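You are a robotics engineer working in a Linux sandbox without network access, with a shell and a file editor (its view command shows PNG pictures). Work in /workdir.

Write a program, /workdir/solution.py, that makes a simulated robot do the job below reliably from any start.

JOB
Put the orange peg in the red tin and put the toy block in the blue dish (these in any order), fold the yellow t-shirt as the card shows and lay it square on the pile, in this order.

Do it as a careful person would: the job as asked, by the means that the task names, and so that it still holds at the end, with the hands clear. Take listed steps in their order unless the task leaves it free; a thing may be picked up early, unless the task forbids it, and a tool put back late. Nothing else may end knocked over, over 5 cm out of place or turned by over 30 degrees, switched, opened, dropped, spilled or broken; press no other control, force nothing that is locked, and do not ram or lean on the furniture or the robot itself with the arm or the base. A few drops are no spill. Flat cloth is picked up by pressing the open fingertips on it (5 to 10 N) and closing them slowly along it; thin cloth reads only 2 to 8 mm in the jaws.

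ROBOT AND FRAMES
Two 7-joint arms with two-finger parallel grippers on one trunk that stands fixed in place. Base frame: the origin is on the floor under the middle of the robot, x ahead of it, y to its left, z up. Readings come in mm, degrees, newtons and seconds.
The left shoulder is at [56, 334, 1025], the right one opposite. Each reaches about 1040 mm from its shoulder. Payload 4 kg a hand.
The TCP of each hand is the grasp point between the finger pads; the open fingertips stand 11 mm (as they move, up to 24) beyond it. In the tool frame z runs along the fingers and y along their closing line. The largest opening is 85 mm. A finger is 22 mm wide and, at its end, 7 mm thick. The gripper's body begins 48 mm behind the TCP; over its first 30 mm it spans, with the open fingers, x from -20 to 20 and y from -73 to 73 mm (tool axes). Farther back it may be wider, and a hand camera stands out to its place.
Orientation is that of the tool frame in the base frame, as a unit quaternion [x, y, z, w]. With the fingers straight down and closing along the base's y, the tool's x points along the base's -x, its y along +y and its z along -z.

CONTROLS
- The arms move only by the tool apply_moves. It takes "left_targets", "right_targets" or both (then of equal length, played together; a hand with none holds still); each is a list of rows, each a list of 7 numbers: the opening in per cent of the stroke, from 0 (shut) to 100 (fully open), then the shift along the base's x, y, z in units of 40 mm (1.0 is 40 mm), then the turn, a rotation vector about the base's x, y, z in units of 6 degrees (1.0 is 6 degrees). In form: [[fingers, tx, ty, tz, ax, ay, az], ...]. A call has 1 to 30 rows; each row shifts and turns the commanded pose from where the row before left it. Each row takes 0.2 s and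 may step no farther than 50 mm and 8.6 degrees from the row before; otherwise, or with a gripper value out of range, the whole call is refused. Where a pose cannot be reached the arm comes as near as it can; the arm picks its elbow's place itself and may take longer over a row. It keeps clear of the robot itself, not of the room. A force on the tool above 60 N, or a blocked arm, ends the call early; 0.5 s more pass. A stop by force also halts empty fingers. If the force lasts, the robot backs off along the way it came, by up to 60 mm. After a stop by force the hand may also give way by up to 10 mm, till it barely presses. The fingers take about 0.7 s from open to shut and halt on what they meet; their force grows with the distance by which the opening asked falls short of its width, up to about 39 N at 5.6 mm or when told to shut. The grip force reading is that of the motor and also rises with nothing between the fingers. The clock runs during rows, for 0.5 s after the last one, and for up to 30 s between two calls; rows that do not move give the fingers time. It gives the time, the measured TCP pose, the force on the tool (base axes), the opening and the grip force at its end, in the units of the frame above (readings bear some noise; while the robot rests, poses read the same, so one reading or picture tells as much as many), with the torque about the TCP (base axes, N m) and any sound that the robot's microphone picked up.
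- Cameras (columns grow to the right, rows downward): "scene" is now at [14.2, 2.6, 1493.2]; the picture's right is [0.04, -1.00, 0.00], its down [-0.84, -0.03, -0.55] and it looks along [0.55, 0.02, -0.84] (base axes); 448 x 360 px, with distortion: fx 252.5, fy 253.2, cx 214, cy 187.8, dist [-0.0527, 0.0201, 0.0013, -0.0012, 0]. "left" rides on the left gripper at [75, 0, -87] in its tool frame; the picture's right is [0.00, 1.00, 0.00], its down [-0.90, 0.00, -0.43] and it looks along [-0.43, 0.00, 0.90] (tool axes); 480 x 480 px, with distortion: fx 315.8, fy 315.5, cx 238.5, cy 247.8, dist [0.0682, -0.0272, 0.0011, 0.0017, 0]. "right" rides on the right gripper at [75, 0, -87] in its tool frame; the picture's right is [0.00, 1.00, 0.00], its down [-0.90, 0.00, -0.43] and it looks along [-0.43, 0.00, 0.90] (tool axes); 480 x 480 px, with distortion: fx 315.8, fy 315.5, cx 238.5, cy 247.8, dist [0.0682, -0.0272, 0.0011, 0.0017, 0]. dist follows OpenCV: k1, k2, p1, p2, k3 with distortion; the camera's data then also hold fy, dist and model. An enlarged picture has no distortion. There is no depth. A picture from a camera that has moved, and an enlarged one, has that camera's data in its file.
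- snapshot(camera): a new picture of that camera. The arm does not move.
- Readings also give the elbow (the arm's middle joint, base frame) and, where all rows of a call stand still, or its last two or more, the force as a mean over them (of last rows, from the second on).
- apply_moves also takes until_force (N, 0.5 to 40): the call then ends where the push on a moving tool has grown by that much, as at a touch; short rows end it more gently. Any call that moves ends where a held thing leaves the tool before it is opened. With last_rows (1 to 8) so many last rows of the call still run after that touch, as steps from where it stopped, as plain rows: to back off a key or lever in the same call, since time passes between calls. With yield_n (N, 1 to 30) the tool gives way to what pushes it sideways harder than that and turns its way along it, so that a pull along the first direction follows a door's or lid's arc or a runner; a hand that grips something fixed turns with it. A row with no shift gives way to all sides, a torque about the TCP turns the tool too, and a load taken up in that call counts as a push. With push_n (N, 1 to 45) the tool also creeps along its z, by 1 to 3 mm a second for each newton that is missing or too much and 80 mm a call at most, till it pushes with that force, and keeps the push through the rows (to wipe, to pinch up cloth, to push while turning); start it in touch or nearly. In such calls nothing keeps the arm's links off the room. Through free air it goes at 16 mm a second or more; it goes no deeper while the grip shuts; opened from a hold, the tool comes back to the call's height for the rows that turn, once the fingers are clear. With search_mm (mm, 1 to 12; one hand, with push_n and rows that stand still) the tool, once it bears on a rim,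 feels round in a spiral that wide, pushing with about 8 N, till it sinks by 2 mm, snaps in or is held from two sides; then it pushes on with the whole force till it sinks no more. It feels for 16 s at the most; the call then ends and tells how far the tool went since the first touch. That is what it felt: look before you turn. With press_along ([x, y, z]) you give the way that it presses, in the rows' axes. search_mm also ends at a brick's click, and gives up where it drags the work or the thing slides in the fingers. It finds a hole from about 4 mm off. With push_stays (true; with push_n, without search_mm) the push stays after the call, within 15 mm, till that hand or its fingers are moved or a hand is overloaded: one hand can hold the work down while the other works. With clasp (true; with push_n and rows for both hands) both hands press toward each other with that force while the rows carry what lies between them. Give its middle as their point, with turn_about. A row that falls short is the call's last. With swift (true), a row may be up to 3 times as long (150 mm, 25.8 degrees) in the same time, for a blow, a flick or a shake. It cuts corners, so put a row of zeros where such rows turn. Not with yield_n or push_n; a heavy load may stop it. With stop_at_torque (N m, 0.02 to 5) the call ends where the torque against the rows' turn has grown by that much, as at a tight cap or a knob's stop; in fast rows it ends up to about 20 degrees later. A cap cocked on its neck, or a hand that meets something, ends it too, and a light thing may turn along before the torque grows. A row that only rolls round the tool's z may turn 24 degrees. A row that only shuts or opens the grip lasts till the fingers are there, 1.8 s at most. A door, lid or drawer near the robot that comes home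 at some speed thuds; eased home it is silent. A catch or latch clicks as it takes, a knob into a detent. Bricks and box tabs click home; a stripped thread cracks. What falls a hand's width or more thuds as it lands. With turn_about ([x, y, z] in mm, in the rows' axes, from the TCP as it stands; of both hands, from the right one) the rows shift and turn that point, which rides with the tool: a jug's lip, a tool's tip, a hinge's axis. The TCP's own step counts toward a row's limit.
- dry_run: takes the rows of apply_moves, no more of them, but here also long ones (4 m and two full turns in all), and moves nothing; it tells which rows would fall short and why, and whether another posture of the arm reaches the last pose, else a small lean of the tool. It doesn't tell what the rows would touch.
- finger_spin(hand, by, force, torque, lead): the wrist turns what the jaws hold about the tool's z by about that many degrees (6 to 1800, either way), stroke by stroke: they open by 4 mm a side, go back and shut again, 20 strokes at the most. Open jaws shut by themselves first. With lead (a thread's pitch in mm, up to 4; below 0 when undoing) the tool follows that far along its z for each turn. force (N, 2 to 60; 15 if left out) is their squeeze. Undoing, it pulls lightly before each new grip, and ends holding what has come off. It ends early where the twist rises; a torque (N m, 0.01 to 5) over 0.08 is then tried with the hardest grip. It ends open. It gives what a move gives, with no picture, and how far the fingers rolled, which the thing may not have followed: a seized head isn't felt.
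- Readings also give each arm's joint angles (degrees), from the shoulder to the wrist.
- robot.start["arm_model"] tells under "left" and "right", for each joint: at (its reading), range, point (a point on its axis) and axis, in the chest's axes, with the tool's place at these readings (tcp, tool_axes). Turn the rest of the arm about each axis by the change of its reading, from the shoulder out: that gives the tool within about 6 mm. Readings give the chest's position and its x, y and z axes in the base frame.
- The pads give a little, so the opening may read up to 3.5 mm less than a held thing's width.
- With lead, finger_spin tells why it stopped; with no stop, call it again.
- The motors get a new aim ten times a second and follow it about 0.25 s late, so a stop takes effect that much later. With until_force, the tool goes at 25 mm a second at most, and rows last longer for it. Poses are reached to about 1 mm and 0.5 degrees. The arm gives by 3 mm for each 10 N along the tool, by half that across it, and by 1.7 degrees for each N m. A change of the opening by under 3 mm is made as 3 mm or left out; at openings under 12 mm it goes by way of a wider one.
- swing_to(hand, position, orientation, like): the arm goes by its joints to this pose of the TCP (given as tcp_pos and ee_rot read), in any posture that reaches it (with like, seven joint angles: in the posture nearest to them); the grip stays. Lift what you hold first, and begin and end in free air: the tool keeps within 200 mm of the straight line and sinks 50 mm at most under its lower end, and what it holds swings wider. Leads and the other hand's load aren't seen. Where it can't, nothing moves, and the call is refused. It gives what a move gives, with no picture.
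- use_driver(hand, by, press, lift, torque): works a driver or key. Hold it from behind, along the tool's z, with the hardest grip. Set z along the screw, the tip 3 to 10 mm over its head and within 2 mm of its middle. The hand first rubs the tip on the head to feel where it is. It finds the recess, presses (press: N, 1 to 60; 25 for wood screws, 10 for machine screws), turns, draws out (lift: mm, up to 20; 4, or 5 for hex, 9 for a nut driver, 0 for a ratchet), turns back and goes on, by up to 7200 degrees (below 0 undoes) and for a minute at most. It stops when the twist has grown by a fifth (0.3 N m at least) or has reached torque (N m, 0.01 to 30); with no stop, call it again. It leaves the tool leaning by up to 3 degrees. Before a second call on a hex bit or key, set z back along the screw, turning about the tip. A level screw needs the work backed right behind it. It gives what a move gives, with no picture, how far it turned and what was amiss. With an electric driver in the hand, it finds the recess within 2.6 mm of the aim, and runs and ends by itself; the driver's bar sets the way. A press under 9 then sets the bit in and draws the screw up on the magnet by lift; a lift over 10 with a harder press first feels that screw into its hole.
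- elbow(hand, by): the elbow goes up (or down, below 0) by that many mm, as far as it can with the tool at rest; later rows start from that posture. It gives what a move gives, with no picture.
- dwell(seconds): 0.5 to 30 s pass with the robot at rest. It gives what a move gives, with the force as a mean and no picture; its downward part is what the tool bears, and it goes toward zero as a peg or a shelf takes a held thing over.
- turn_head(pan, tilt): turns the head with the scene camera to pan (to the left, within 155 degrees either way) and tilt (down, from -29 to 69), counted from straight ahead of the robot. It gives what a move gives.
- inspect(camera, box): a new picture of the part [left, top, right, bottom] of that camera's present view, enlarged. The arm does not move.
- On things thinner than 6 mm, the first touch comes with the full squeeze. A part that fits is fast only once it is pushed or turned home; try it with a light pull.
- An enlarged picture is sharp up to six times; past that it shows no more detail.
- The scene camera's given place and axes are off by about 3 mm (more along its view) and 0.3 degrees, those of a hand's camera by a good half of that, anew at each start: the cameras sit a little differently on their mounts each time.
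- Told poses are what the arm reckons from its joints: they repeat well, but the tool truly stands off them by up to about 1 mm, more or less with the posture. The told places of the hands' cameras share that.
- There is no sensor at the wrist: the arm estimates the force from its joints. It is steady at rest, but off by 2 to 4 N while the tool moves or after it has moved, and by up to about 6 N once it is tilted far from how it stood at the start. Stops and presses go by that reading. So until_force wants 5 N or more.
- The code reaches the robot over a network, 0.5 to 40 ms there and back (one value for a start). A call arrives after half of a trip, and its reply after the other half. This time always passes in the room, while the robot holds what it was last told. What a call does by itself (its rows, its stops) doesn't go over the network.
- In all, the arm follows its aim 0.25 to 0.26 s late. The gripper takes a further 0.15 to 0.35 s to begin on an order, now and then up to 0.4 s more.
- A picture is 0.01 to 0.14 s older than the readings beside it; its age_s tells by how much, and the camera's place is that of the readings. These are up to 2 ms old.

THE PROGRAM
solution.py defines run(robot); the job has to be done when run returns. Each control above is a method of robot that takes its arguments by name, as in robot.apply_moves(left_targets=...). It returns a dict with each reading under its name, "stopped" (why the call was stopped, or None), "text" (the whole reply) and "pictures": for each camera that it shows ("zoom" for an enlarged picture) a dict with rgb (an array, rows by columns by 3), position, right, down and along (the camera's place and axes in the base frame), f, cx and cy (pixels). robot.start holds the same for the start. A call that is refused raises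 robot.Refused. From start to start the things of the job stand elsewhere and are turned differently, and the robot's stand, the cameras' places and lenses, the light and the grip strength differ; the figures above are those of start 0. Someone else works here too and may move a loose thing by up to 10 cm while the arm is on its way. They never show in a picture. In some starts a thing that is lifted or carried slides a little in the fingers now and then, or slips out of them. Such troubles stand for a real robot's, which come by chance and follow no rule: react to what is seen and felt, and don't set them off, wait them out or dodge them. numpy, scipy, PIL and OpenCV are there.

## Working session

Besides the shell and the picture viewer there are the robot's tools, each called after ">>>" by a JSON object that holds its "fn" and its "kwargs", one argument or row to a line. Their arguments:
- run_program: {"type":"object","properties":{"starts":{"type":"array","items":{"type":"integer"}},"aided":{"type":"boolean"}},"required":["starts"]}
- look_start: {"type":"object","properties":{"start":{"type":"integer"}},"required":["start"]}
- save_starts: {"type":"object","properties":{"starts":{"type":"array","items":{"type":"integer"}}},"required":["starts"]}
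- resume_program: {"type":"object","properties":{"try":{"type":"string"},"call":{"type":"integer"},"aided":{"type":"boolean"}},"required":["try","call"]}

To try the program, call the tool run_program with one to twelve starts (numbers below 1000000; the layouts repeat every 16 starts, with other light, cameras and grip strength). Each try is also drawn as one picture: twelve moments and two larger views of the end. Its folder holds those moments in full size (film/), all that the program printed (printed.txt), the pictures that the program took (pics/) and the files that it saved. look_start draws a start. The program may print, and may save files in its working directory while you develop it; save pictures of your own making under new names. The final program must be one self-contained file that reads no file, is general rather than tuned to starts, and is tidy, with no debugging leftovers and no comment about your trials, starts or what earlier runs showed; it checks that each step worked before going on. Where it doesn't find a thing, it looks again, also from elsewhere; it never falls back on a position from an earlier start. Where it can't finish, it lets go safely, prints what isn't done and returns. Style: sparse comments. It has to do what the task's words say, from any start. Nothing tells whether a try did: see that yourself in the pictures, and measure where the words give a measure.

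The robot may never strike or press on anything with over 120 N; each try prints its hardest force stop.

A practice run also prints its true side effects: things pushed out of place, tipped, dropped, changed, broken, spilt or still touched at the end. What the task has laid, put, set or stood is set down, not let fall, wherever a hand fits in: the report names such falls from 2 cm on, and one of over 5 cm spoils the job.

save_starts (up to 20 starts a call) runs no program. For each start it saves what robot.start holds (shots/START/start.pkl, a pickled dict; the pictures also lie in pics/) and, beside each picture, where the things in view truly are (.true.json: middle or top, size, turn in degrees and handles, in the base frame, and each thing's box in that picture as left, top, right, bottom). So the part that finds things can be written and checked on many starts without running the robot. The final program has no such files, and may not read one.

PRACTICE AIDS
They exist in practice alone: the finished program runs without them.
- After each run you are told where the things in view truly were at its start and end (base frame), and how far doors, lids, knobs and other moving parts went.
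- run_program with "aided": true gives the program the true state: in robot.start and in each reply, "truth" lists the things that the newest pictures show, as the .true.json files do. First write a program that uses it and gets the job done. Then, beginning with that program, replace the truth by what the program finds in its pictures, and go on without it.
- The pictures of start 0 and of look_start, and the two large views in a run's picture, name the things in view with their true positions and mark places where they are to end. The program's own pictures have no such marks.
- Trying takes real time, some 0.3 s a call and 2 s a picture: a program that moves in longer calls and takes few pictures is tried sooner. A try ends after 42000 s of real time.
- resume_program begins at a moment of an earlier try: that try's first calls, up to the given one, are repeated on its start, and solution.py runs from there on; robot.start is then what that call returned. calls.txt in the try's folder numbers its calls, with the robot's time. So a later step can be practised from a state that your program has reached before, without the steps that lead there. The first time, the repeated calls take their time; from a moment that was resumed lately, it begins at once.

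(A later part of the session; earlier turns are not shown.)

View /tmp/fin094.png

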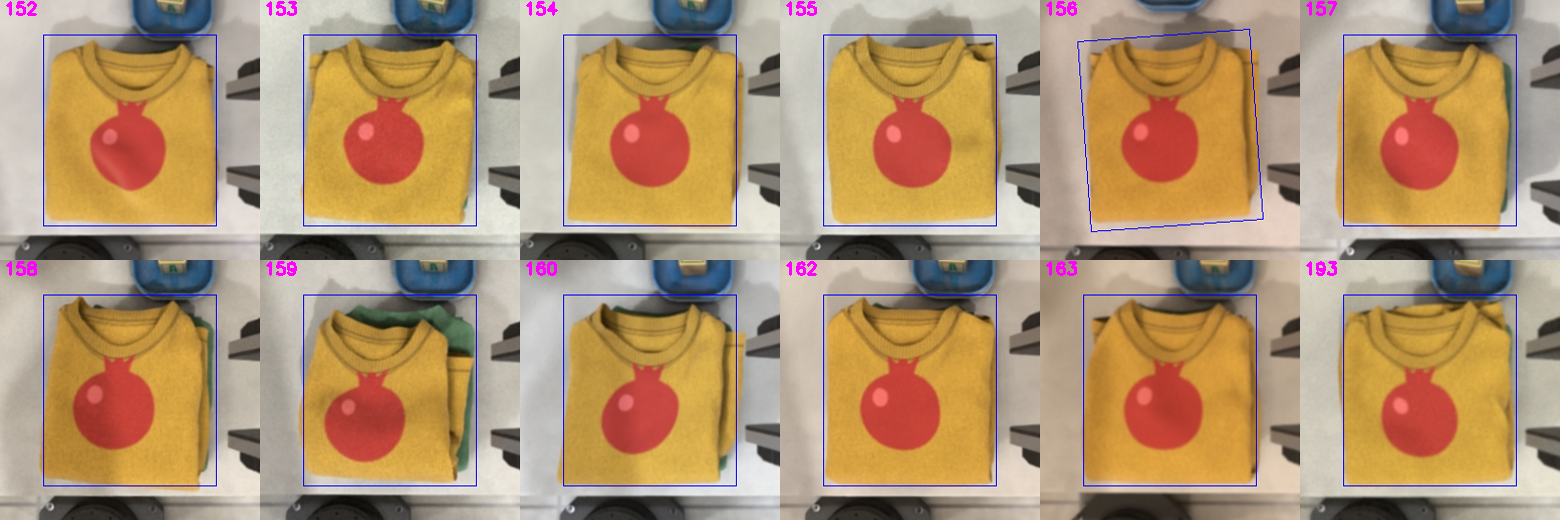

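View /tmp/b.png

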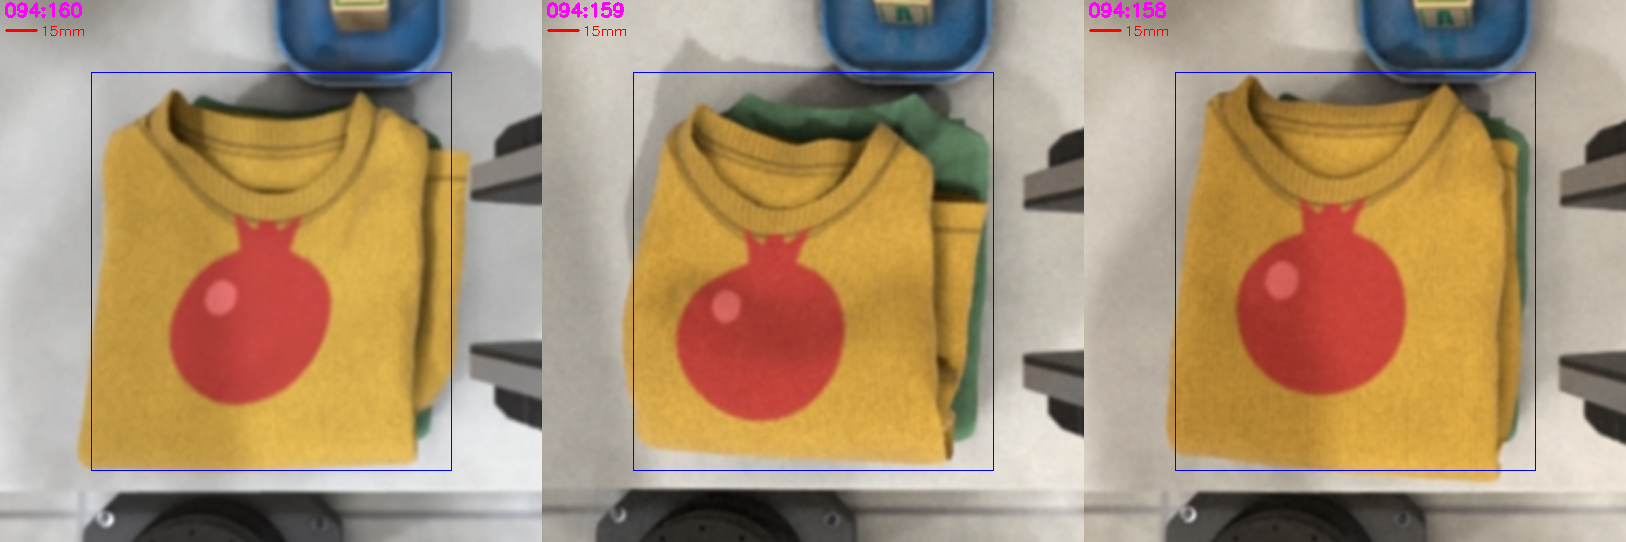

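```bash
cd /workdir && wc -l parts/* && cat dev/mk.sh dev/h.sh && sed -n 1,430p solution.py
```

```text
  220 parts/a.py
  243 parts/b.py
  180 parts/c.py
  542 parts/d.py
   22 parts/dev.py
   92 parts/e.py
 1299 total
#!/bin/bash
# usage: mk.sh '[dict(..), dict(..)]' (development build) | mk.sh final
cd /workdir
if [ "$1" = final ]; then cat parts/{a,b,c,d,e}.py | grep -vE '^\s*(note\(|setup\()' > solution.py
else cat parts/{a,b,c,d,e,dev}.py > solution.py; echo "VARIANTS = ${1:-[{\}]}" >> solution.py; fi
python3 -c "import ast;ast.parse(open('solution.py').read())"; wc -l solution.py
#!/bin/bash
# harness: stdin defines exp(rig)
cd /workdir; cat parts/{a,b,c,d,e,dev}.py > solution.py
cat >> solution.py
cat >> solution.py <<'P'

def see(rig, middle, half=110, tag="see"):
    note(rig, tag); return rig.survey(np.array(middle, float), half)
def run(robot):
    rig = Rig(robot); rig.gap = {h: 0 if rig.width(h) < 14 else rig.width(h) for h in SIDE}
    rig.scene = rig.snapshot("scene")
    exp(rig)
P
python3 -c "import ast;ast.parse(open('solution.py').read())"
"""Put the peg in the tin and the block in the dish, then fold the t-shirt on to the pile."""
from contextlib import suppress
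from dataclasses import dataclass, replace

import cv2
import numpy as np
from scipy import ndimage, optimize
from scipy.spatial.transform import Rotation

SIDE = {"left": 1, "right": -1}
X, Y, Z = np.eye(3)
STILL = np.zeros(3)
TABLE = 740.0
CLOTH = TABLE + 3
VESSEL_FLOOR = 4.0
PILE_ROUNDING = 12.0
NEAREST = 380.0
FINGERTIP = np.array([0, 0, 24.0])
MM_PER_PERCENT = 0.85
REACH = 708
POSTURE = [-35, 20, -5, 92, 2, 68, 30]


class Trouble(Exception):
    """A step that could not be done."""


# Geometry

def unit(v):
    return np.asarray(v, float) / np.linalg.norm(v)


def level(p, z=0.0):
    return np.array([p[0], p[1], z], float)


def across(v):
    return np.cross(Z, v)


def heading(degrees):
    return np.array([np.cos(np.radians(degrees)), np.sin(np.radians(degrees)), 0])


def bearing(v):
    return np.degrees(np.arctan2(v[1], v[0]))


def turn(axis, degrees):
    return Rotation.from_rotvec(unit(axis) * degrees, degrees=True)


def attitude(facing, lean=0.0, tilt=0.0, toward=X):
    """Fingers down with the camera on the `facing` side, swung that way by lean and `toward` by tilt."""
    facing = unit(level(facing))
    down = Rotation.from_matrix(np.stack([facing, np.cross(-Z, facing), -Z], 1))
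    return turn(np.cross(-Z, toward), tilt) * turn(np.cross(-Z, facing), lean) * down


def stretch(hand, tip, rot):
    """Distance from the shoulder to the wrist with the fingertips at tip."""
    return np.linalg.norm(tip - rot.apply([0, 0, 334]) - [56, 334 * SIDE[hand], 1025])


def least_lean(hand, tip, facing, least=0, tilt=0.0, toward=X):
    """The smallest lean with which the hand gets to tip."""
    leans = np.arange(least, 66.0)
    spans = np.array([stretch(hand, tip, attitude(facing, a, tilt, toward)) for a in leans])
    return leans[np.argmax(spans < REACH)] if spans.min() < REACH else leans[spans.argmin()]


# Motion

class Rig:
    """The robot, moved by waypoints of its fingertips."""

    def __init__(self, robot):
        self.robot = robot
        self.now = robot.start
        self.gap = {hand: min(85.0, self.width(hand)) for hand in SIDE}
        self.scene = None
        self.squint = Rotation.identity()

    def rot(self, hand):
        return Rotation.from_quat(self.now[hand + "_ee_rot"])

    def tip(self, hand):
        return self.now[hand + "_tcp_pos"] + self.rot(hand).apply(FINGERTIP)

    def width(self, hand):
        return self.now[hand + "_gripper_width"]

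    def force(self, hand):
        return np.array(self.now[hand + "_ft_force"])

    def holds(self, *hands):
        return all(self.gap[hand] == 0 and self.width(hand) > 1.1 for hand in hands)

    def send(self, rows, **options):
        """rows: hand -> [(opening in mm, shift, turn in degrees)]. True if they all ran."""
        targets = {hand + "_targets": [[float(min(100, gap / MM_PER_PERCENT)), *map(float, shift / 40),
                                        *map(float, spin / 6)] for gap, shift, spin in own]
                   for hand, own in rows.items()}
        self.now = self.robot.apply_moves(**targets, **options)
        self.gap.update({hand: own[-1][0] for hand, own in rows.items()})
        return not self.now["stopped"] and "out of reach" not in self.now["text"]

    def move(self, paths, step=45.0, **options):
        """paths: hand -> equally many (tip, rotation or None). True if the hands got there."""
        rows = {hand: [] for hand in paths}
        at = {hand: (self.tip(hand), self.rot(hand)) for hand in paths}
        for goals in zip(*paths.values()):
            legs = {}
            for hand, (tip, rot) in zip(paths, goals):
                tip0, rot0 = at[hand]
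                rot = rot0 if rot is None else rot
                shift = tip - rot.apply(FINGERTIP) - tip0 + rot0.apply(FINGERTIP)
                legs[hand] = shift, (rot * rot0.inv()).as_rotvec(degrees=True)
                at[hand] = tip, rot
            n = max(int(max(np.linalg.norm(shift) / step, np.linalg.norm(spin) / 8)) + 1
                    for shift, spin in legs.values())
            for hand, (shift, spin) in legs.items():
                rows[hand] += [(self.gap[hand], shift / n, spin / n)] * n
        count = len(next(iter(rows.values())))
        return all(self.send({hand: own[i:i + 30] for hand, own in rows.items()}, **options)
                   for i in range(0, count, 30))

    def go(self, paths, step=45.0):
        """Like move, for moves that have to arrive."""
        if not self.move(paths, step):
            if max(np.linalg.norm(self.tip(hand) - path[-1][0]) for hand, path in paths.items()) > 8:
                raise Trouble("an arm could not make its move")

    def shift(self, shifts, step=45.0, **options):
        return self.move({hand: [(self.tip(hand) + by, None)] for hand, by in shifts.items()}, step, **options)

    def jaws(self, gaps, rows=1, **options):
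        return self.send({hand: [(gap, STILL, STILL)] * rows for hand, gap in gaps.items()}, **options)

    def shake(self, *hands):
        """Brisk strokes up and down, which free cloth that clings to a finger."""
        strokes = [(40, Z * rise, STILL) for rise in (-25, 0, 55, 0, -55, 0, 55)]
        self.send({hand: strokes for hand in hands}, swift=True)

    def travel(self, goals, height=TABLE + 140):
        """Through free air to hand -> (tip, rotation), the camera turning by way of the far side."""
        paths = {}
        for hand, (tip, rot) in goals.items():
            here = self.tip(hand)
            start, end = level(here, max(here[2], height)), level(tip, max(tip[2], height))
            first, last = (bearing(r.apply(X)) for r in (self.rot(hand), rot))
            half = (rot * self.rot(hand).inv()).as_rotvec() / 2
            middle = Rotation.from_rotvec(half) * self.rot(hand)
            if abs(first - last) > 150:
                middle = attitude(heading((first + last) / 2))
            paths[hand] = [(within_reach(hand, start, self.rot(hand)), None),
                           (within_reach(hand, (start + end) / 2, middle), middle),
                           (within_reach(hand, end, rot), rot), (tip, rot)]
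        self.go(paths)

    def park(self, *hands):
        goals = {hand: rest_pose(hand) for hand in hands or SIDE}
        goals = {hand: pose for hand, pose in goals.items() if np.linalg.norm(self.tip(hand) - pose[0]) > 15}
        try:
            if goals:
                self.travel(goals)
        except Trouble:
            if self.now["stopped"]:
                raise
        for hand, (tip, _) in goals.items():
            if (np.abs(np.subtract(self.now[hand + "_joint angles"], POSTURE)).max() > 65
                    or np.linalg.norm(self.tip(hand) - tip) > 15):
                self.unwind(hand)

    def unwind(self, hand):
        """To the resting place in the usual posture, whatever the wrist's present turn."""
        tip, rot = rest_pose(hand)
        self.shift({hand: Z * max(0, tip[2] - self.tip(hand)[2])})
        try:
            self.now = self.robot.swing_to(hand=hand, position=(tip - rot.apply(FINGERTIP)).tolist(),
                                           orientation=rot.as_quat().tolist(), like=POSTURE)
        except self.robot.Refused:
            self.travel({hand: (tip, rot)})

    def snapshot(self, camera):
        return self.robot.snapshot(camera=camera)["pictures"][camera]

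    def survey(self, middle, half):
        """An enlarged scene picture of a square of the table."""
        corners = [level(middle, z) + [dx, dy, 0] for dx in (-half, half) for dy in (-half, half)
                   for z in (TABLE, TABLE + 60)]
        pixels = project(self.scene, np.array(corners))
        size = self.scene["rgb"].shape[1::-1]
        box = np.r_[np.clip(pixels.min(0), 0, size), np.clip(pixels.max(0) + 1, 0, size)]
        picture = self.robot.inspect(camera="scene", box=[int(v) for v in box])["pictures"]["zoom"]
        return {**picture, **{axis: self.squint.apply(picture[axis]) for axis in ("right", "down", "along")}}

    def align(self, seen, measured):
        """Correct the scene camera's axes by a point that a hand's camera has measured."""
        if np.linalg.norm(seen - measured) < 20:
            rays = [unit(point - self.scene["position"]) for point in (seen, measured)]
            self.squint = Rotation.from_rotvec(np.cross(*rays)) * self.squint


def rest_pose(hand):
    return np.array([430, 560 * SIDE[hand], TABLE + 230]), attitude(X)


def within_reach(hand, tip, rot):
    """tip, drawn level toward or away from the shoulder as far as the arm needs."""
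    for _ in range(40):
        span = stretch(hand, tip, rot)
        if 270 < span < 715:
            break
        out = unit(level(tip - rot.apply([0, 0, 334]) - [56, 334 * SIDE[hand], 0]))
        tip = tip + out * (5 if span <= 270 else -5)
    return tip


# Seeing

# Log ratios (red/green, green/blue) against the white of the table.
COLOURS = {"table": [(0, 0)], "shirt": [(0.24, 0.81), (0.28, 1.1)], "red": [(0.93, 0.11), (1.3, 0.2)],
           "orange": [(0.58, 0.55), (0.75, 0.85)], "green": [(-0.32, 0.2)], "blue": [(-0.42, -0.32), (-0.8, -0.43)],
           "wood": [(0.1, 0.3)], "letter": [(-0.3, 0.55)]}


def project(picture, points):
    d = points - np.asarray(picture["position"])
    depth = np.maximum(d @ picture["along"], 1)
    x, y = d @ picture["right"] / depth, d @ picture["down"] / depth
    if "dist" in picture:
        k1, k2, p1, p2, k3 = picture["dist"]
        r = x * x + y * y
        s = 1 + np.minimum(r, 2.5) * (k1 + np.minimum(r, 2.5) * (k2 + np.minimum(r, 2.5) * k3))
        x, y = x * s + 2 * p1 * x * y + p2 * (r + 2 * x * x), y * s + p1 * (r + 2 * y * y) + 2 * p2 * x * y
    return np.stack([picture["f"] * x + picture["cx"], picture.get("fy", picture["f"]) * y + picture["cy"]], -1)


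def chroma(rgb):
    log = np.log(rgb.astype(np.float32) + 3)
    return log[..., :2] - log[..., 1:]


def white_of(picture):
    """The chroma of the bright, pale parts of a picture."""
    rgb = cv2.blur(picture["rgb"], (5, 5)).reshape(-1, 3)
    tint, light = chroma(rgb), rgb.mean(1)
    pale = (np.linalg.norm(tint - (0.03, 0.07), axis=1) < 0.2) & (light > 60) & (rgb.max(1) < 250)
    if pale.mean() < 0.02:
        return np.array([0.03, 0.07])
    return np.median(tint[pale & (light >= np.median(light[pale]))], axis=0)


class Plan:
    """A picture as seen from straight above at height z, a millimetre to the cell, sorted by colour."""

    def __init__(self, picture, middle, half, z=CLOTH):
        self.corner, self.z = np.round(middle[:2]) - half, z
        cells = np.moveaxis(np.indices((2 * half + 1,) * 2), 0, -1)
        pixels = project(picture, self.place(cells)).astype(np.float32)
        self.seen = ((pixels >= 1) & (pixels <= np.array(picture["rgb"].shape[1::-1]) - 2)).all(-1)
        self.rgb = cv2.remap(cv2.GaussianBlur(picture["rgb"], (0, 0), 0.8), pixels, None, cv2.INTER_LINEAR)
        self.tint = chroma(self.rgb) - white_of(picture)
        far = [np.min([np.linalg.norm(self.tint - c, axis=-1) for c in shades], 0) for shades in COLOURS.values()]
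        self.dark = self.rgb.max(-1) < 45
        self.label = np.where(self.seen & ~self.dark, np.argmin(far, 0), -1)

    def place(self, cells):
        return np.concatenate([cells + self.corner, np.full(cells.shape[:-1] + (1,), self.z)], -1)

    def points(self, mask):
        return self.place(np.argwhere(mask))

    def sample(self, grid, points):
        return ndimage.map_coordinates(grid.astype(np.float32), np.moveaxis(points[..., :2] - self.corner, -1, 0),
                                       order=1)

    def mask(self, *names):
        return np.isin(self.label, [list(COLOURS).index(name) for name in names])

    def shirt(self):
        """The yellow shirt with its print."""
        found = blobs(self.mask("shirt"), 2)
        if not found:
            return np.zeros_like(self.seen)
        rim = morph(found[0], cv2.MORPH_DILATE, 4) & (self.tint[..., 1] > 0.33) & (self.label >= 0)
        return ndimage.binary_fill_holes(morph(found[0] | rim, cv2.MORPH_CLOSE, 4))


def morph(mask, operation, radius):
    disc = cv2.getStructuringElement(cv2.MORPH_ELLIPSE, (2 * radius + 1,) * 2)
    return cv2.morphologyEx(mask.astype(np.uint8), operation, disc) > 0


def blobs(mask, radius):
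    """The parts of a mask that are thicker than a disc, the largest first."""
    labels, count = ndimage.label(morph(mask, cv2.MORPH_OPEN, radius))
    areas = np.bincount(labels.ravel(), minlength=count + 1)[1:]
    return [labels == i + 1 for i in np.argsort(-areas)[:12] if areas[i] > 150]


@dataclass
class Box:
    middle: np.ndarray
    axis: np.ndarray
    length: float
    width: float

    def corners(self):
        return np.array([self.middle + i * self.length / 2 * self.axis + j * self.width / 2 * across(self.axis)
                         for i, j in ((1, 1), (1, -1), (-1, -1), (-1, 1))])

    def distance(self, points):
        d = np.abs((points - self.middle) @ np.stack([self.axis, across(self.axis)], 1))
        return np.linalg.norm(np.maximum(d - (self.length / 2, self.width / 2), 0), axis=-1)

    def along(self, direction):
        """The same box, with the side nearest to a direction as its axis."""
        quarters = int(round((bearing(direction) - bearing(self.axis)) / 90))
        sizes = (self.width, self.length) if quarters % 2 else (self.length, self.width)
        return Box(self.middle, heading(bearing(self.axis) + 90 * quarters), *sizes)


def box_round(points):
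    middle, (a, b), angle = cv2.minAreaRect(points[:, :2].astype(np.float32))
    return Box(level(middle, points[0, 2]), heading(angle if a >= b else angle + 90), max(a, b), min(a, b))


@dataclass
class Kind:
    """What a thing looks like: its colours, its height and the limits of its outline."""
    name: str
    colours: tuple
    height: float
    lengths: tuple
    widths: tuple


PEG = Kind("orange peg", ("orange",), 17, (55, 115), (12, 55))
BLOCK = Kind("toy block", ("wood", "letter"), 32, (24, 75), (22, 60))
TIN = Kind("red tin", ("red",), 40, (95, 200), (90, 180))
DISH = Kind("blue dish", ("blue",), 20, (75, 150), (65, 130))


def find(kind, picture, middle, half, floor=TABLE):
    """The outline of a thing in a picture, or None."""
    plan = Plan(picture, middle, half, floor + kind.height / 2)
    mask = plan.mask(*kind.colours)
    for other in {"green", "shirt", "red"} - set(kind.colours):
        mask &= ~morph(morph(plan.mask(other), cv2.MORPH_OPEN, 10), cv2.MORPH_DILATE, 3)
    mask = morph(morph(mask, cv2.MORPH_OPEN, 1), cv2.MORPH_CLOSE, 8 if kind is PEG else 3)
    shirt, found = plan.shirt(), []
    for blob in blobs(mask, 8 if kind is BLOCK else 2):
        box = box_round(plan.points(blob))
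        filled = ndimage.binary_fill_holes(blob).sum() / (box.length * box.width)
        fits = kind.lengths[0] < box.length < kind.lengths[1] and kind.widths[0] < box.width < kind.widths[1]
        ring = morph(blob, cv2.MORPH_DILATE, 14) & ~morph(blob, cv2.MORPH_DILATE, 5)
        distinct = (kind is not BLOCK or plan.mask("letter", "green")[blob].mean() > 0.02
                    or plan.mask("table", "blue")[ring].mean() > 0.7 and plan.tint[blob, 0].mean() > 0.15)
        if fits and distinct and filled > 0.5 and shirt[blob].mean() < 0.5 and box.middle[0] > NEAREST:
            found.append(box)
    return min(found, key=lambda box: np.linalg.norm(level(box.middle - middle)), default=None)


def rim_error(vessel, picture, box, facing):
    """How far a vessel's far and side rims are from its outline; the hand hides the near one."""
    plan, box = Plan(picture, box.middle, 130, TABLE + vessel.height), box.along(facing)
    found = blobs(morph(plan.mask(*vessel.colours), cv2.MORPH_CLOSE, 3), 1)
    if not found:
        return np.inf
    own = (plan.points(found[0]) - box.middle) @ np.stack([box.axis, across(box.axis)], 1)
    return np.abs([own[:, 0].max() - box.length / 2, own[:, 1].max() - box.width / 2,
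                   own[:, 1].min() + box.width / 2]).max()


def find_pile(picture, middle, half, z):
    """The top of the pile, if it lies at height z."""
    plan = Plan(picture, middle, half, z)
    for blob in blobs(morph(plan.mask("green"), cv2.MORPH_CLOSE, 3), 8):
        box = box_round(plan.points(blob)).along(X)
        if min(box.length, box.width) > 120:
            return box
    return None


def table_edge(picture, inside):
    """How far ahead the table begins, given a point near its front."""
    plan = Plan(picture, inside, 250, TABLE)
    light = np.log(plan.rgb.astype(np.float32) + 10)
    change = np.abs(ndimage.gaussian_filter1d(light, 1.5, axis=0, order=1)).sum(-1)
    profile = np.percentile(change, 30, axis=1)[150:245]
    peaks = np.flatnonzero((profile == ndimage.maximum_filter1d(profile, 7)) & (profile > 0.3 * profile.max()))
    return plan.corner[0] + 150 + peaks[-1]


# Half of a t-shirt's outline: from the hem along the shirt, and out from its middle.
HEM_CORNER, ARMPIT, CUFF_LOW, CUFF_TOP, SHOULDER, COLLAR, NECK = OUTLINE = np.array(
    [(0, 151), (236, 151), (225, 186), (306, 230), (364, 123), (399, 50), (385, 25)], float)


@dataclass
class Shirt:
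    hem: np.ndarray
    axis: np.ndarray
    scale: np.ndarray
    match: float = 0.0
    face_up: bool = False
    flipped_sleeves: tuple = ()

    def at(self, point, side=1):
        """A point of the outline; side is 1 on the robot's left."""
        u, v = np.asarray(point) * self.scale
        return self.hem + u * self.axis + v * self.out(side)

    def out(self, side):
        return across(self.axis) * np.sign(self.axis[0]) * side

    def collar_fallen(self):
        return self.scale[0] < 0.925 and self.match < 0.935

    def outline(self):
        return np.array([self.at(p) for p in OUTLINE] + [self.at(p, -1) for p in OUTLINE[::-1]])


def fit_shirt(plan):
    """The pose of the spread shirt, or None."""
    mask = plan.shirt()
    if mask.sum() < 40000:
```

```bash
cd /workdir && sed -n 430,860p solution.py
```

```text
    if mask.sum() < 40000:
        return None
    cloth = plan.points(mask)
    centre = cloth.mean(0)

    def placed(p):
        axis = heading(p[2])
        return Shirt(centre + [p[0], p[1], 0] - 200 * axis, axis, 1 + np.array(p[3:]) / 200)

    def misfit(p):
        drawn = np.zeros(mask.shape, np.uint8)
        cv2.fillPoly(drawn, [np.int32((placed(p).outline()[:, :2] - plan.corner)[:, ::-1] * 16)], 1, shift=4)
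        return np.count_nonzero(drawn ^ mask) / np.count_nonzero(mask)

    guess = np.array(min(([0, 0, a, 0, 0] for a in range(0, 360, 10)), key=misfit), float)
    best = optimize.minimize(misfit, guess, method="Nelder-Mead", options={
        "initial_simplex": guess + np.r_[np.zeros((1, 5)), 6 * np.eye(5)], "xatol": 0.2, "fatol": 1e-3})
    shirt = placed(best.x)
    flipped = tuple(hand for hand, side in SIDE.items()
                    if np.linalg.norm(cloth - shirt.at(CUFF_TOP, side), axis=1).min() > 27)
    return replace(shirt, match=1 - best.fun, face_up=(plan.mask("red") & mask).sum() > 800, flipped_sleeves=flipped)


def edge_offset(plan, mask, point, out, reach=36, half=10):
    """How far beyond point, along out, the cloth ends; None if its edge isn't in sight."""
    steps = np.arange(-reach, reach + 1.0)
    grid = point + steps[:, None, None] * out + np.arange(-half, half + 1.0)[:, None] * across(out)
    cloth = plan.sample(mask, grid) > 0.5
    clear = plan.sample(plan.seen & ~plan.dark, grid) > 0.5
    ends = [np.flatnonzero(line)[-1] for line in cloth.T if line.any()]
    ends = [steps[i] + 0.5 for i in ends if i < len(steps) - 4 and clear[i + 4].mean() > 0.5]
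    return float(np.median(ends)) if len(ends) > half else None


# Looking for things

def shoulder_line(hand, point):
    return unit(level(point - [56, 334 * SIDE[hand], 0]))


def look_down(rig, hand, middle, radius, height, facing=None):
    """A picture from the hand's camera, from straight above, with the fingers out of the way."""
    facing = shoulder_line(hand, middle) if facing is None else facing
    rot = attitude(facing, 25)
    tip = level(middle, TABLE + height - 132) - facing * max(radius - 10, 35)
    rig.travel({hand: (within_reach(hand, tip, rot), rot)}, tip[2])
    return rig.snapshot(hand)


def search(rig, finder, name, sides=(1, -1, 0)):
    """finder(picture, middle, half), tried over the table with the scene camera and then with the hands."""
    rig.park()
    for side in sides:
        middle = np.array([620, 340 * side, TABLE])
        found = finder(rig.survey(middle, 260), middle, 280)
        if found:
            return found
    for side in sides:
        hand = "left" if side >= 0 else "right"
        for x in (520, 690):
            middle = np.array([x, 340 * side, TABLE])
            found = finder(look_down(rig, hand, middle, 70, 360, X), middle, 280)
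            if found:
                return found
        rig.park(hand)
    raise Trouble(f"the {name} was not found")


def search_for(rig, kind, side):
    return search(rig, lambda *view: find(kind, *view), kind.name, (side, -side, 0))


def search_pile(rig):
    return search(rig, lambda *view: find_pile(*view, TABLE + 60), "pile", (-1, 1, 0))


def measure_pile(rig):
    """The top of the pile, its height from two views."""
    for height in (330, 380, 420):
        pile = search_pile(rig)
        views = [look_down(rig, "right", pile.middle + Y * y, 100, height, X) for y in (70, -70)]
        # So near the body the shoulder can flip over; parking restores the posture.
        rig.park()
        (_, left, eye), (_, right, _) = (view["position"] for view in views)
        z = pile.middle[2]
        for _ in range(2):
            boxes = [find_pile(view, pile.middle, 200, z) for view in views]
            if None in boxes:
                break
            z = eye - (eye - z) * (left - right) / (left - right - (boxes[0].middle - boxes[1].middle)[1])
        if None not in boxes and abs(z - pile.middle[2]) < 40:
            return Box(level((boxes[0].middle + boxes[1].middle) / 2, z + PILE_ROUNDING),
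                       unit(boxes[0].axis + boxes[1].axis), boxes[0].length + 7, boxes[0].width + 7)
    raise Trouble("the pile could not be measured")


def align_scene(rig, pile):
    outline = pile.middle - Z * PILE_ROUNDING
    seen = find_pile(rig.survey(outline, 200), outline, 200, outline[2])
    if seen:
        rig.align(seen.middle, outline)


def close_look(rig, hand, kind, box):
    """A thing's outline from straight above it, following it if it has been moved."""
    small = kind.height * kind.lengths[1] < 2500
    height = 230 if small else 270
    for _ in range(5):
        picture = look_down(rig, hand, box.middle, box.length / 2, height)
        found = find(kind, picture, box.middle, 220)
        if found and np.linalg.norm(level(found.middle - box.middle)) < 25:
            return found
        box, height = found or box, height if found else height + 60
    return None


# The peg and the block

def grip_height(kind, lean, floor):
    """Where the fingertips are while they hold a thing that stands on a floor."""
    return floor + 1 + kind.height / 4 + 10 * np.sin(np.radians(lean))


def choose_grasp(hand, kind, box, goal, obstacles):
    """The direction and lean of a grasp that has room and reaches both places."""
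    options = []
    for quarter in range(0, 360, 90 if kind is BLOCK else 180):
        facing = heading(bearing(box.axis) + quarter)
        if facing @ shoulder_line(hand, box.middle) < -0.3:
            continue
        above = level(box.middle, TABLE + 85)
        lean = max(least_lean(hand, above, facing), least_lean(hand, level(goal, above[2]), shoulder_line(hand, goal)))
        short = max(0, stretch(hand, above, attitude(facing, lean)) - REACH)
        fingers = box.middle + np.outer((-55, -30, 30, 55), across(facing))
        room = min([other.distance(fingers).min() for other in obstacles] + [25])
        options.append((2 * room - 20 * short - lean + facing[0], facing, lean))
    return max(options, key=lambda option: option[0])[1:]


def pick(rig, hand, kind, box, vessel, target, pile):
    """True once the thing is in the fingers and lifted."""
    facing, lean = choose_grasp(hand, kind, box, target.middle, (pile, target))
    floor = TABLE + VESSEL_FLOOR * (target.distance(box.middle) == 0)
    rot, low = attitude(facing, lean), grip_height(kind, lean, floor)
    grasp = level(box.middle, low) + facing * np.tan(np.radians(lean)) * kind.height / 4
    clear = max(kind.height, vessel.height * (target.distance(box.middle) < 55), 60 * (pile.distance(box.middle) < 55))
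    rig.jaws({hand: min(box.width, 36) + 24})
    rig.travel({hand: (grasp + Z * 75, rot)}, TABLE + 90)
    again = find(kind, rig.snapshot(hand), box.middle, 150, floor)
    if not again or np.linalg.norm(level(again.middle - box.middle)) > 10:
        return False
    rig.go({hand: [(grasp + Z * (clear + 2), rot)]})
    if not rig.move({hand: [(grasp, rot)]}, 5, until_force=8) and rig.tip(hand)[2] > low + kind.height / 4:
        rig.shift({hand: Z * 90})
        return False
    rig.jaws({hand: 0})
    rig.shift({hand: Z * 20}, 10)
    return rig.width(hand) > 5


def set_down(rig, hand, kind, vessel, box, pile):
    """Carry the held thing to the vessel and lower it to the floor there; True once it is let go."""
    lean = np.degrees(np.arccos(min(1, -rig.rot(hand).apply(Z)[2])))
    low = grip_height(kind, lean, TABLE + VESSEL_FLOOR)
    for _ in range(5):
        rot = attitude(shoulder_line(hand, box.middle), lean)
        above = level(box.middle, low + vessel.height + 28)
        blocked = pile.distance(np.linspace(rig.tip(hand), above)).min() < 45
        rig.travel({hand: (above, rot)}, low + 90 if blocked else above[2])
        error = rim_error(vessel, rig.snapshot(hand), box, rot.apply(X))
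        if error < 18:
            if rig.move({hand: [(level(box.middle, low + 12), rot)]}, 5, until_force=8):
                rig.move({hand: [(level(box.middle, low - 6), rot)]}, 1.5, until_force=6)
            if rig.tip(hand)[2] < low + 14 and rig.width(hand) > 5:
                rig.jaws({hand: rig.width(hand) + 14}, 3)
                rig.shift({hand: Z * 20}, 10)
                rig.shift({hand: Z * 80})
                return True
        if rig.width(hand) < 5:
            return False
        box = close_look(rig, hand, vessel, box) or search_for(rig, vessel, SIDE[hand])
    raise Trouble(f"the {kind.name} did not reach the floor of the {vessel.name}")


def lies_in(rig, hand, kind, vessel, box):
    box = close_look(rig, hand, vessel, box)
    found = box and find(kind, rig.snapshot(hand), box.middle, 120, TABLE + VESSEL_FLOOR)
    return bool(found) and replace(box, length=box.length - 25, width=box.width - 25).distance(found.middle) == 0


def stow(rig, kind, vessel, side):
    """Put a thing into its vessel."""
    for _ in range(6):
        pile, target, box = search_pile(rig), search_for(rig, vessel, side), search_for(rig, kind, side)
        hand = "left" if (target.middle + box.middle)[1] > 0 else "right"
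        try:
            target = close_look(rig, hand, vessel, target)
            box = target and close_look(rig, hand, kind, box)
            if not box:
                continue
            if pick(rig, hand, kind, box, vessel, target, pile):
                placed = set_down(rig, hand, kind, vessel, target, pile)
            else:
                placed = target.distance(box.middle) == 0
            if placed and lies_in(rig, hand, kind, vessel, target):
                return
        except Trouble:
            if rig.holds(hand):
                raise
    raise Trouble(f"the {kind.name} is not in the {vessel.name}")

# Handling cloth

@dataclass
class Pinch:
    """A hold on the cloth's edge: the jaws close along `out`, which points off the cloth."""
    edge: np.ndarray
    out: np.ndarray
    facing: np.ndarray
    lean: float
    depth: float
    tilt: float = 0.0
    thickness: float = 3.0

    def rot(self):
        return attitude(self.facing, self.lean, self.tilt, -self.out)

    def spot(self):
        """The place that the fingers hold."""
        return level(self.edge - self.depth * self.out, TABLE + 1)

    def nib(self):
        """From the middle of the fingertips to their lowest part."""
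        return self.rot().apply([-11 * min(1, self.lean / 20), 0, 0])

    def pose(self, spot):
        return spot - self.nib(), self.rot()

    def offset(self, picture):
        """How far out the cloth's edge is seen to lie, as near to the fingers as they leave it in sight."""
        plan = Plan(picture, self.edge, 90, TABLE + self.thickness)
        offsets = (edge_offset(plan, plan.shirt(), self.edge + ahead * self.facing, self.out) for ahead in (8, 20, 32))
        return next((offset for offset in offsets if offset is not None), None)

    def reaching(self, hand, *spots):
        """The same hold, leaning as far as the arm needs to get to these spots."""
        return replace(self, lean=max(least_lean(hand, spot + 8 * self.facing, self.facing, self.lean, self.tilt,
                                                 -self.out) for spot in spots))

    def mirrored(self, line, normal, **changes):
        """The same hold once the cloth is folded along a line."""
        def mirror(v):
            return v - 2 * (v @ normal) * normal
        return replace(self, edge=line + mirror(self.edge - line), out=mirror(self.out), facing=mirror(self.facing),
                       **changes)


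def sideways(out, toward):
    return across(out) * np.sign(across(out) @ toward)


def press(rig, hands, newtons):
    """The push to ask for, allowing for what the force reads in free air."""
    return {"push_n": newtons + float(np.clip(np.mean([rig.force(hand)[2] for hand in hands]), -1, 3)),
            "press_along": [0, 0, -1]}


def pinch(rig, pinches, aim, newtons):
    """Press the open fingers on the cloth and shut them; False if its edge is not where it was."""
    gaps = {hand: p.depth + 9 for hand, p in pinches.items()}

    def above(hand, height):
        p = pinches[hand]
        return p.pose(p.spot() + p.out * gaps[hand] / 2 + Z * (p.thickness + height))

    rig.jaws(gaps)
    rig.travel({hand: above(hand, 40) for hand in pinches}, TABLE + 50)
    if aim:
        offsets = [p.offset(rig.snapshot(hand)) for hand, p in pinches.items()]
        if None in offsets or max(np.abs(offsets)) > 28:
            return False
        error = np.linalg.pinv([p.out for p in pinches.values()]) @ offsets
        for p in pinches.values():
            p.edge = p.edge + error
    rig.go({hand: [above(hand, 18), above(hand, 2)] for hand in pinches}, 16)
    push = press(rig, pinches, newtons)
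    rig.jaws(gaps, 4, **push)
    # The inner finger stays where it is, so that the shirt isn't dragged.
    rig.send({hand: [(gaps[hand] * k / 5, -p.out * gaps[hand] / 10, STILL) for k in range(4, -1, -1)]
              + [(0, STILL, STILL)] * 2 for hand, p in pinches.items()}, **push)
    rig.shift({hand: Z * 10 for hand in pinches})
    return True


def take(rig, pinches, aim=True, newtons=7, wanted=0):
    """Pinch the cloth's edge with each hand, and again with one that holds nothing or less than `wanted`."""
    rig.travel({hand: p.pose(p.spot() + Z * 90 - 40 * level(p.rot().apply(Z))) for hand, p in pinches.items()},
               TABLE + 100)
    empty = pinches
    for least in (wanted, wanted, 0, 0):
        if not pinch(rig, empty, aim, newtons):
            break
        empty = {hand: p for hand, p in pinches.items() if not rig.holds(hand) or rig.width(hand) < least}
        if not empty:
            return True
        for p in empty.values():
            p.depth += 4
    let_go(rig, {hand: p.out for hand, p in pinches.items()}, 20)
    return False


def carry(rig, poses, step=25.0):
    """Follow a list of hand -> pose, past any that is out of reach; False if the cloth got away."""
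    hands = list(poses[0])

    def miss(pose):
        return max(np.linalg.norm(rig.tip(hand) - pose[hand][0]) for hand in hands)

    rest = poses
    while rest and not rig.move({hand: [pose[hand] for pose in rest] for hand in hands}, step):
        if rig.now["stopped"] or not rig.holds(*hands):
            break
        rest = rest[np.argmin([miss(pose) for pose in rest]) + 1:]
    if rig.holds(*hands) and miss(poses[-1]) > 25:
        raise Trouble("an arm could not carry the cloth")
    return rig.holds(*hands)


def let_go(rig, ways, sweep, slack=11):
    """Open a little and brush the cloth's edge flat, each hand along its way."""
    rig.jaws({hand: min(rig.width(hand) + slack, 85) for hand in ways})
    rig.move({hand: [(rig.tip(hand) + way * sweep, None),
                     (within_reach(hand, rig.tip(hand) + way * (sweep + 8) + Z * 50, rig.rot(hand)), None)]
              for hand, way in ways.items()}, 18)
    rig.shake(*ways)


def arch(rig, pinches, ends, height, bow=0.9):
    """Poses that carry the pinched edges over a fold, to where `ends` have them."""
    poses = [{} for _ in range(9)]
    for hand, p in pinches.items():
        q, rot = ends[hand], rig.rot(hand)
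        start = level(rig.tip(hand) + p.nib(), TABLE)
        way, spin = q.spot() - start, (q.rot() * rot.inv()).as_rotvec()
        for pose, k in zip(poses, np.linspace(0.2, 1, 9)):
            rise = bow * np.linalg.norm(way) / 2 * np.sin(np.pi * k) + k * height
            tip = start + way * (1 - np.cos(np.pi * k)) / 2 + Z * rise - p.nib() - k * (q.nib() - p.nib())
            now = Rotation.from_rotvec(spin * k) * rot
            pose[hand] = within_reach(hand, tip, now), now
    return poses


def stroke(rig, middle, axis, forward, outward):
    """Touch the cloth lightly on both sides of middle, and draw it outward and, by hand -> mm, along axis."""
    paths = {}
    for hand, side in SIDE.items():
        facing = heading(bearing(axis) - side * 85)
        spot = middle + side * 52 * across(axis)
        p = Pinch(spot, sideways(facing, axis), facing, 36, 0).reaching(hand, spot + 25 * axis + Z * 30)
        paths[hand] = [p.pose(spot + Z * 30), p.pose(spot)]
    gaps = {hand: 30 for hand in SIDE}
    rig.jaws(gaps)
    rig.travel({hand: path[0] for hand, path in paths.items()})
    rig.go(paths, 20)
    push = press(rig, SIDE, 3)
    rig.jaws(gaps, 6, **push)
    rig.shift({hand: forward[hand] * axis + side * outward * across(axis) for hand, side in SIDE.items()}, 5, **push)
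    rig.shift({hand: Z * 40 for hand in SIDE})


def brush(rig, paths, gap=3):
    """Pass the fingers along paths close by the cloth, to turn back what is out of place."""
    rig.jaws({hand: gap for hand in paths})
    rig.travel({hand: path[0] for hand, path in paths.items()})
    rig.go(paths, 12)
    rig.shake(*paths)


# The t-shirt

FOLD_BULGE = 5
HEM_TO_COLLAR_TIPS = 36


def scene_plan(rig, middle):
    rig.park()
    return Plan(rig.survey(middle, 270), middle, 330)


def plan_from_above(rig, middle, z, height):
    rig.park("left")
    return Plan(look_down(rig, "right", middle, 100, height, Y), middle, 280, z)


def outline_from_above(rig, middle, z):
    """The box round the shirt and its points, from higher up if it isn't all in sight."""
    found = None
    for height in (310, 360, 400):
        plan = plan_from_above(rig, middle, z, height)
        mask = plan.shirt()
        cloth, cut = plan.points(mask), plan.points(morph(mask, cv2.MORPH_DILATE, 3) & ~plan.seen)
        if len(cloth) > 10000:
            found = box_round(cloth).along(X), cloth
            if not len(cut):
                break
            middle = 0.8 * cloth.mean(0) + 0.2 * cut.mean(0)
    if not found:
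        raise Trouble("the t-shirt was lost from sight")
    return found


def spread_shirt(rig, middle):
    """The pose of the shirt, which has to lie open."""
    for _ in range(2):
        shirt = fit_shirt(scene_plan(rig, middle))
        if shirt and shirt.match > 0.82:
            return shirt
        middle = outline_from_above(rig, middle, CLOTH)[0].middle
    raise Trouble("the t-shirt does not lie open")


def turn_face_down(rig, shirt, lane, edge):
    """Hang the shirt by its sleeves and lay it back toward the robot, the collar just over the table's edge."""
    pinches = {}
    for hand, side in SIDE.items():
        inward = unit(shirt.at(SHOULDER, side) - shirt.at(CUFF_TOP, side))
        p = Pinch(shirt.at(SHOULDER, side) - 35 * inward, sideways(inward, shirt.axis), inward, 20, depth=34, tilt=3)
        pinches[hand] = p.reaching(hand, p.spot() + 20 * p.out + Z * 40)
    if not take(rig, pinches):
        return
    spots = [rig.tip(hand) + p.nib() for hand, p in pinches.items()]
```

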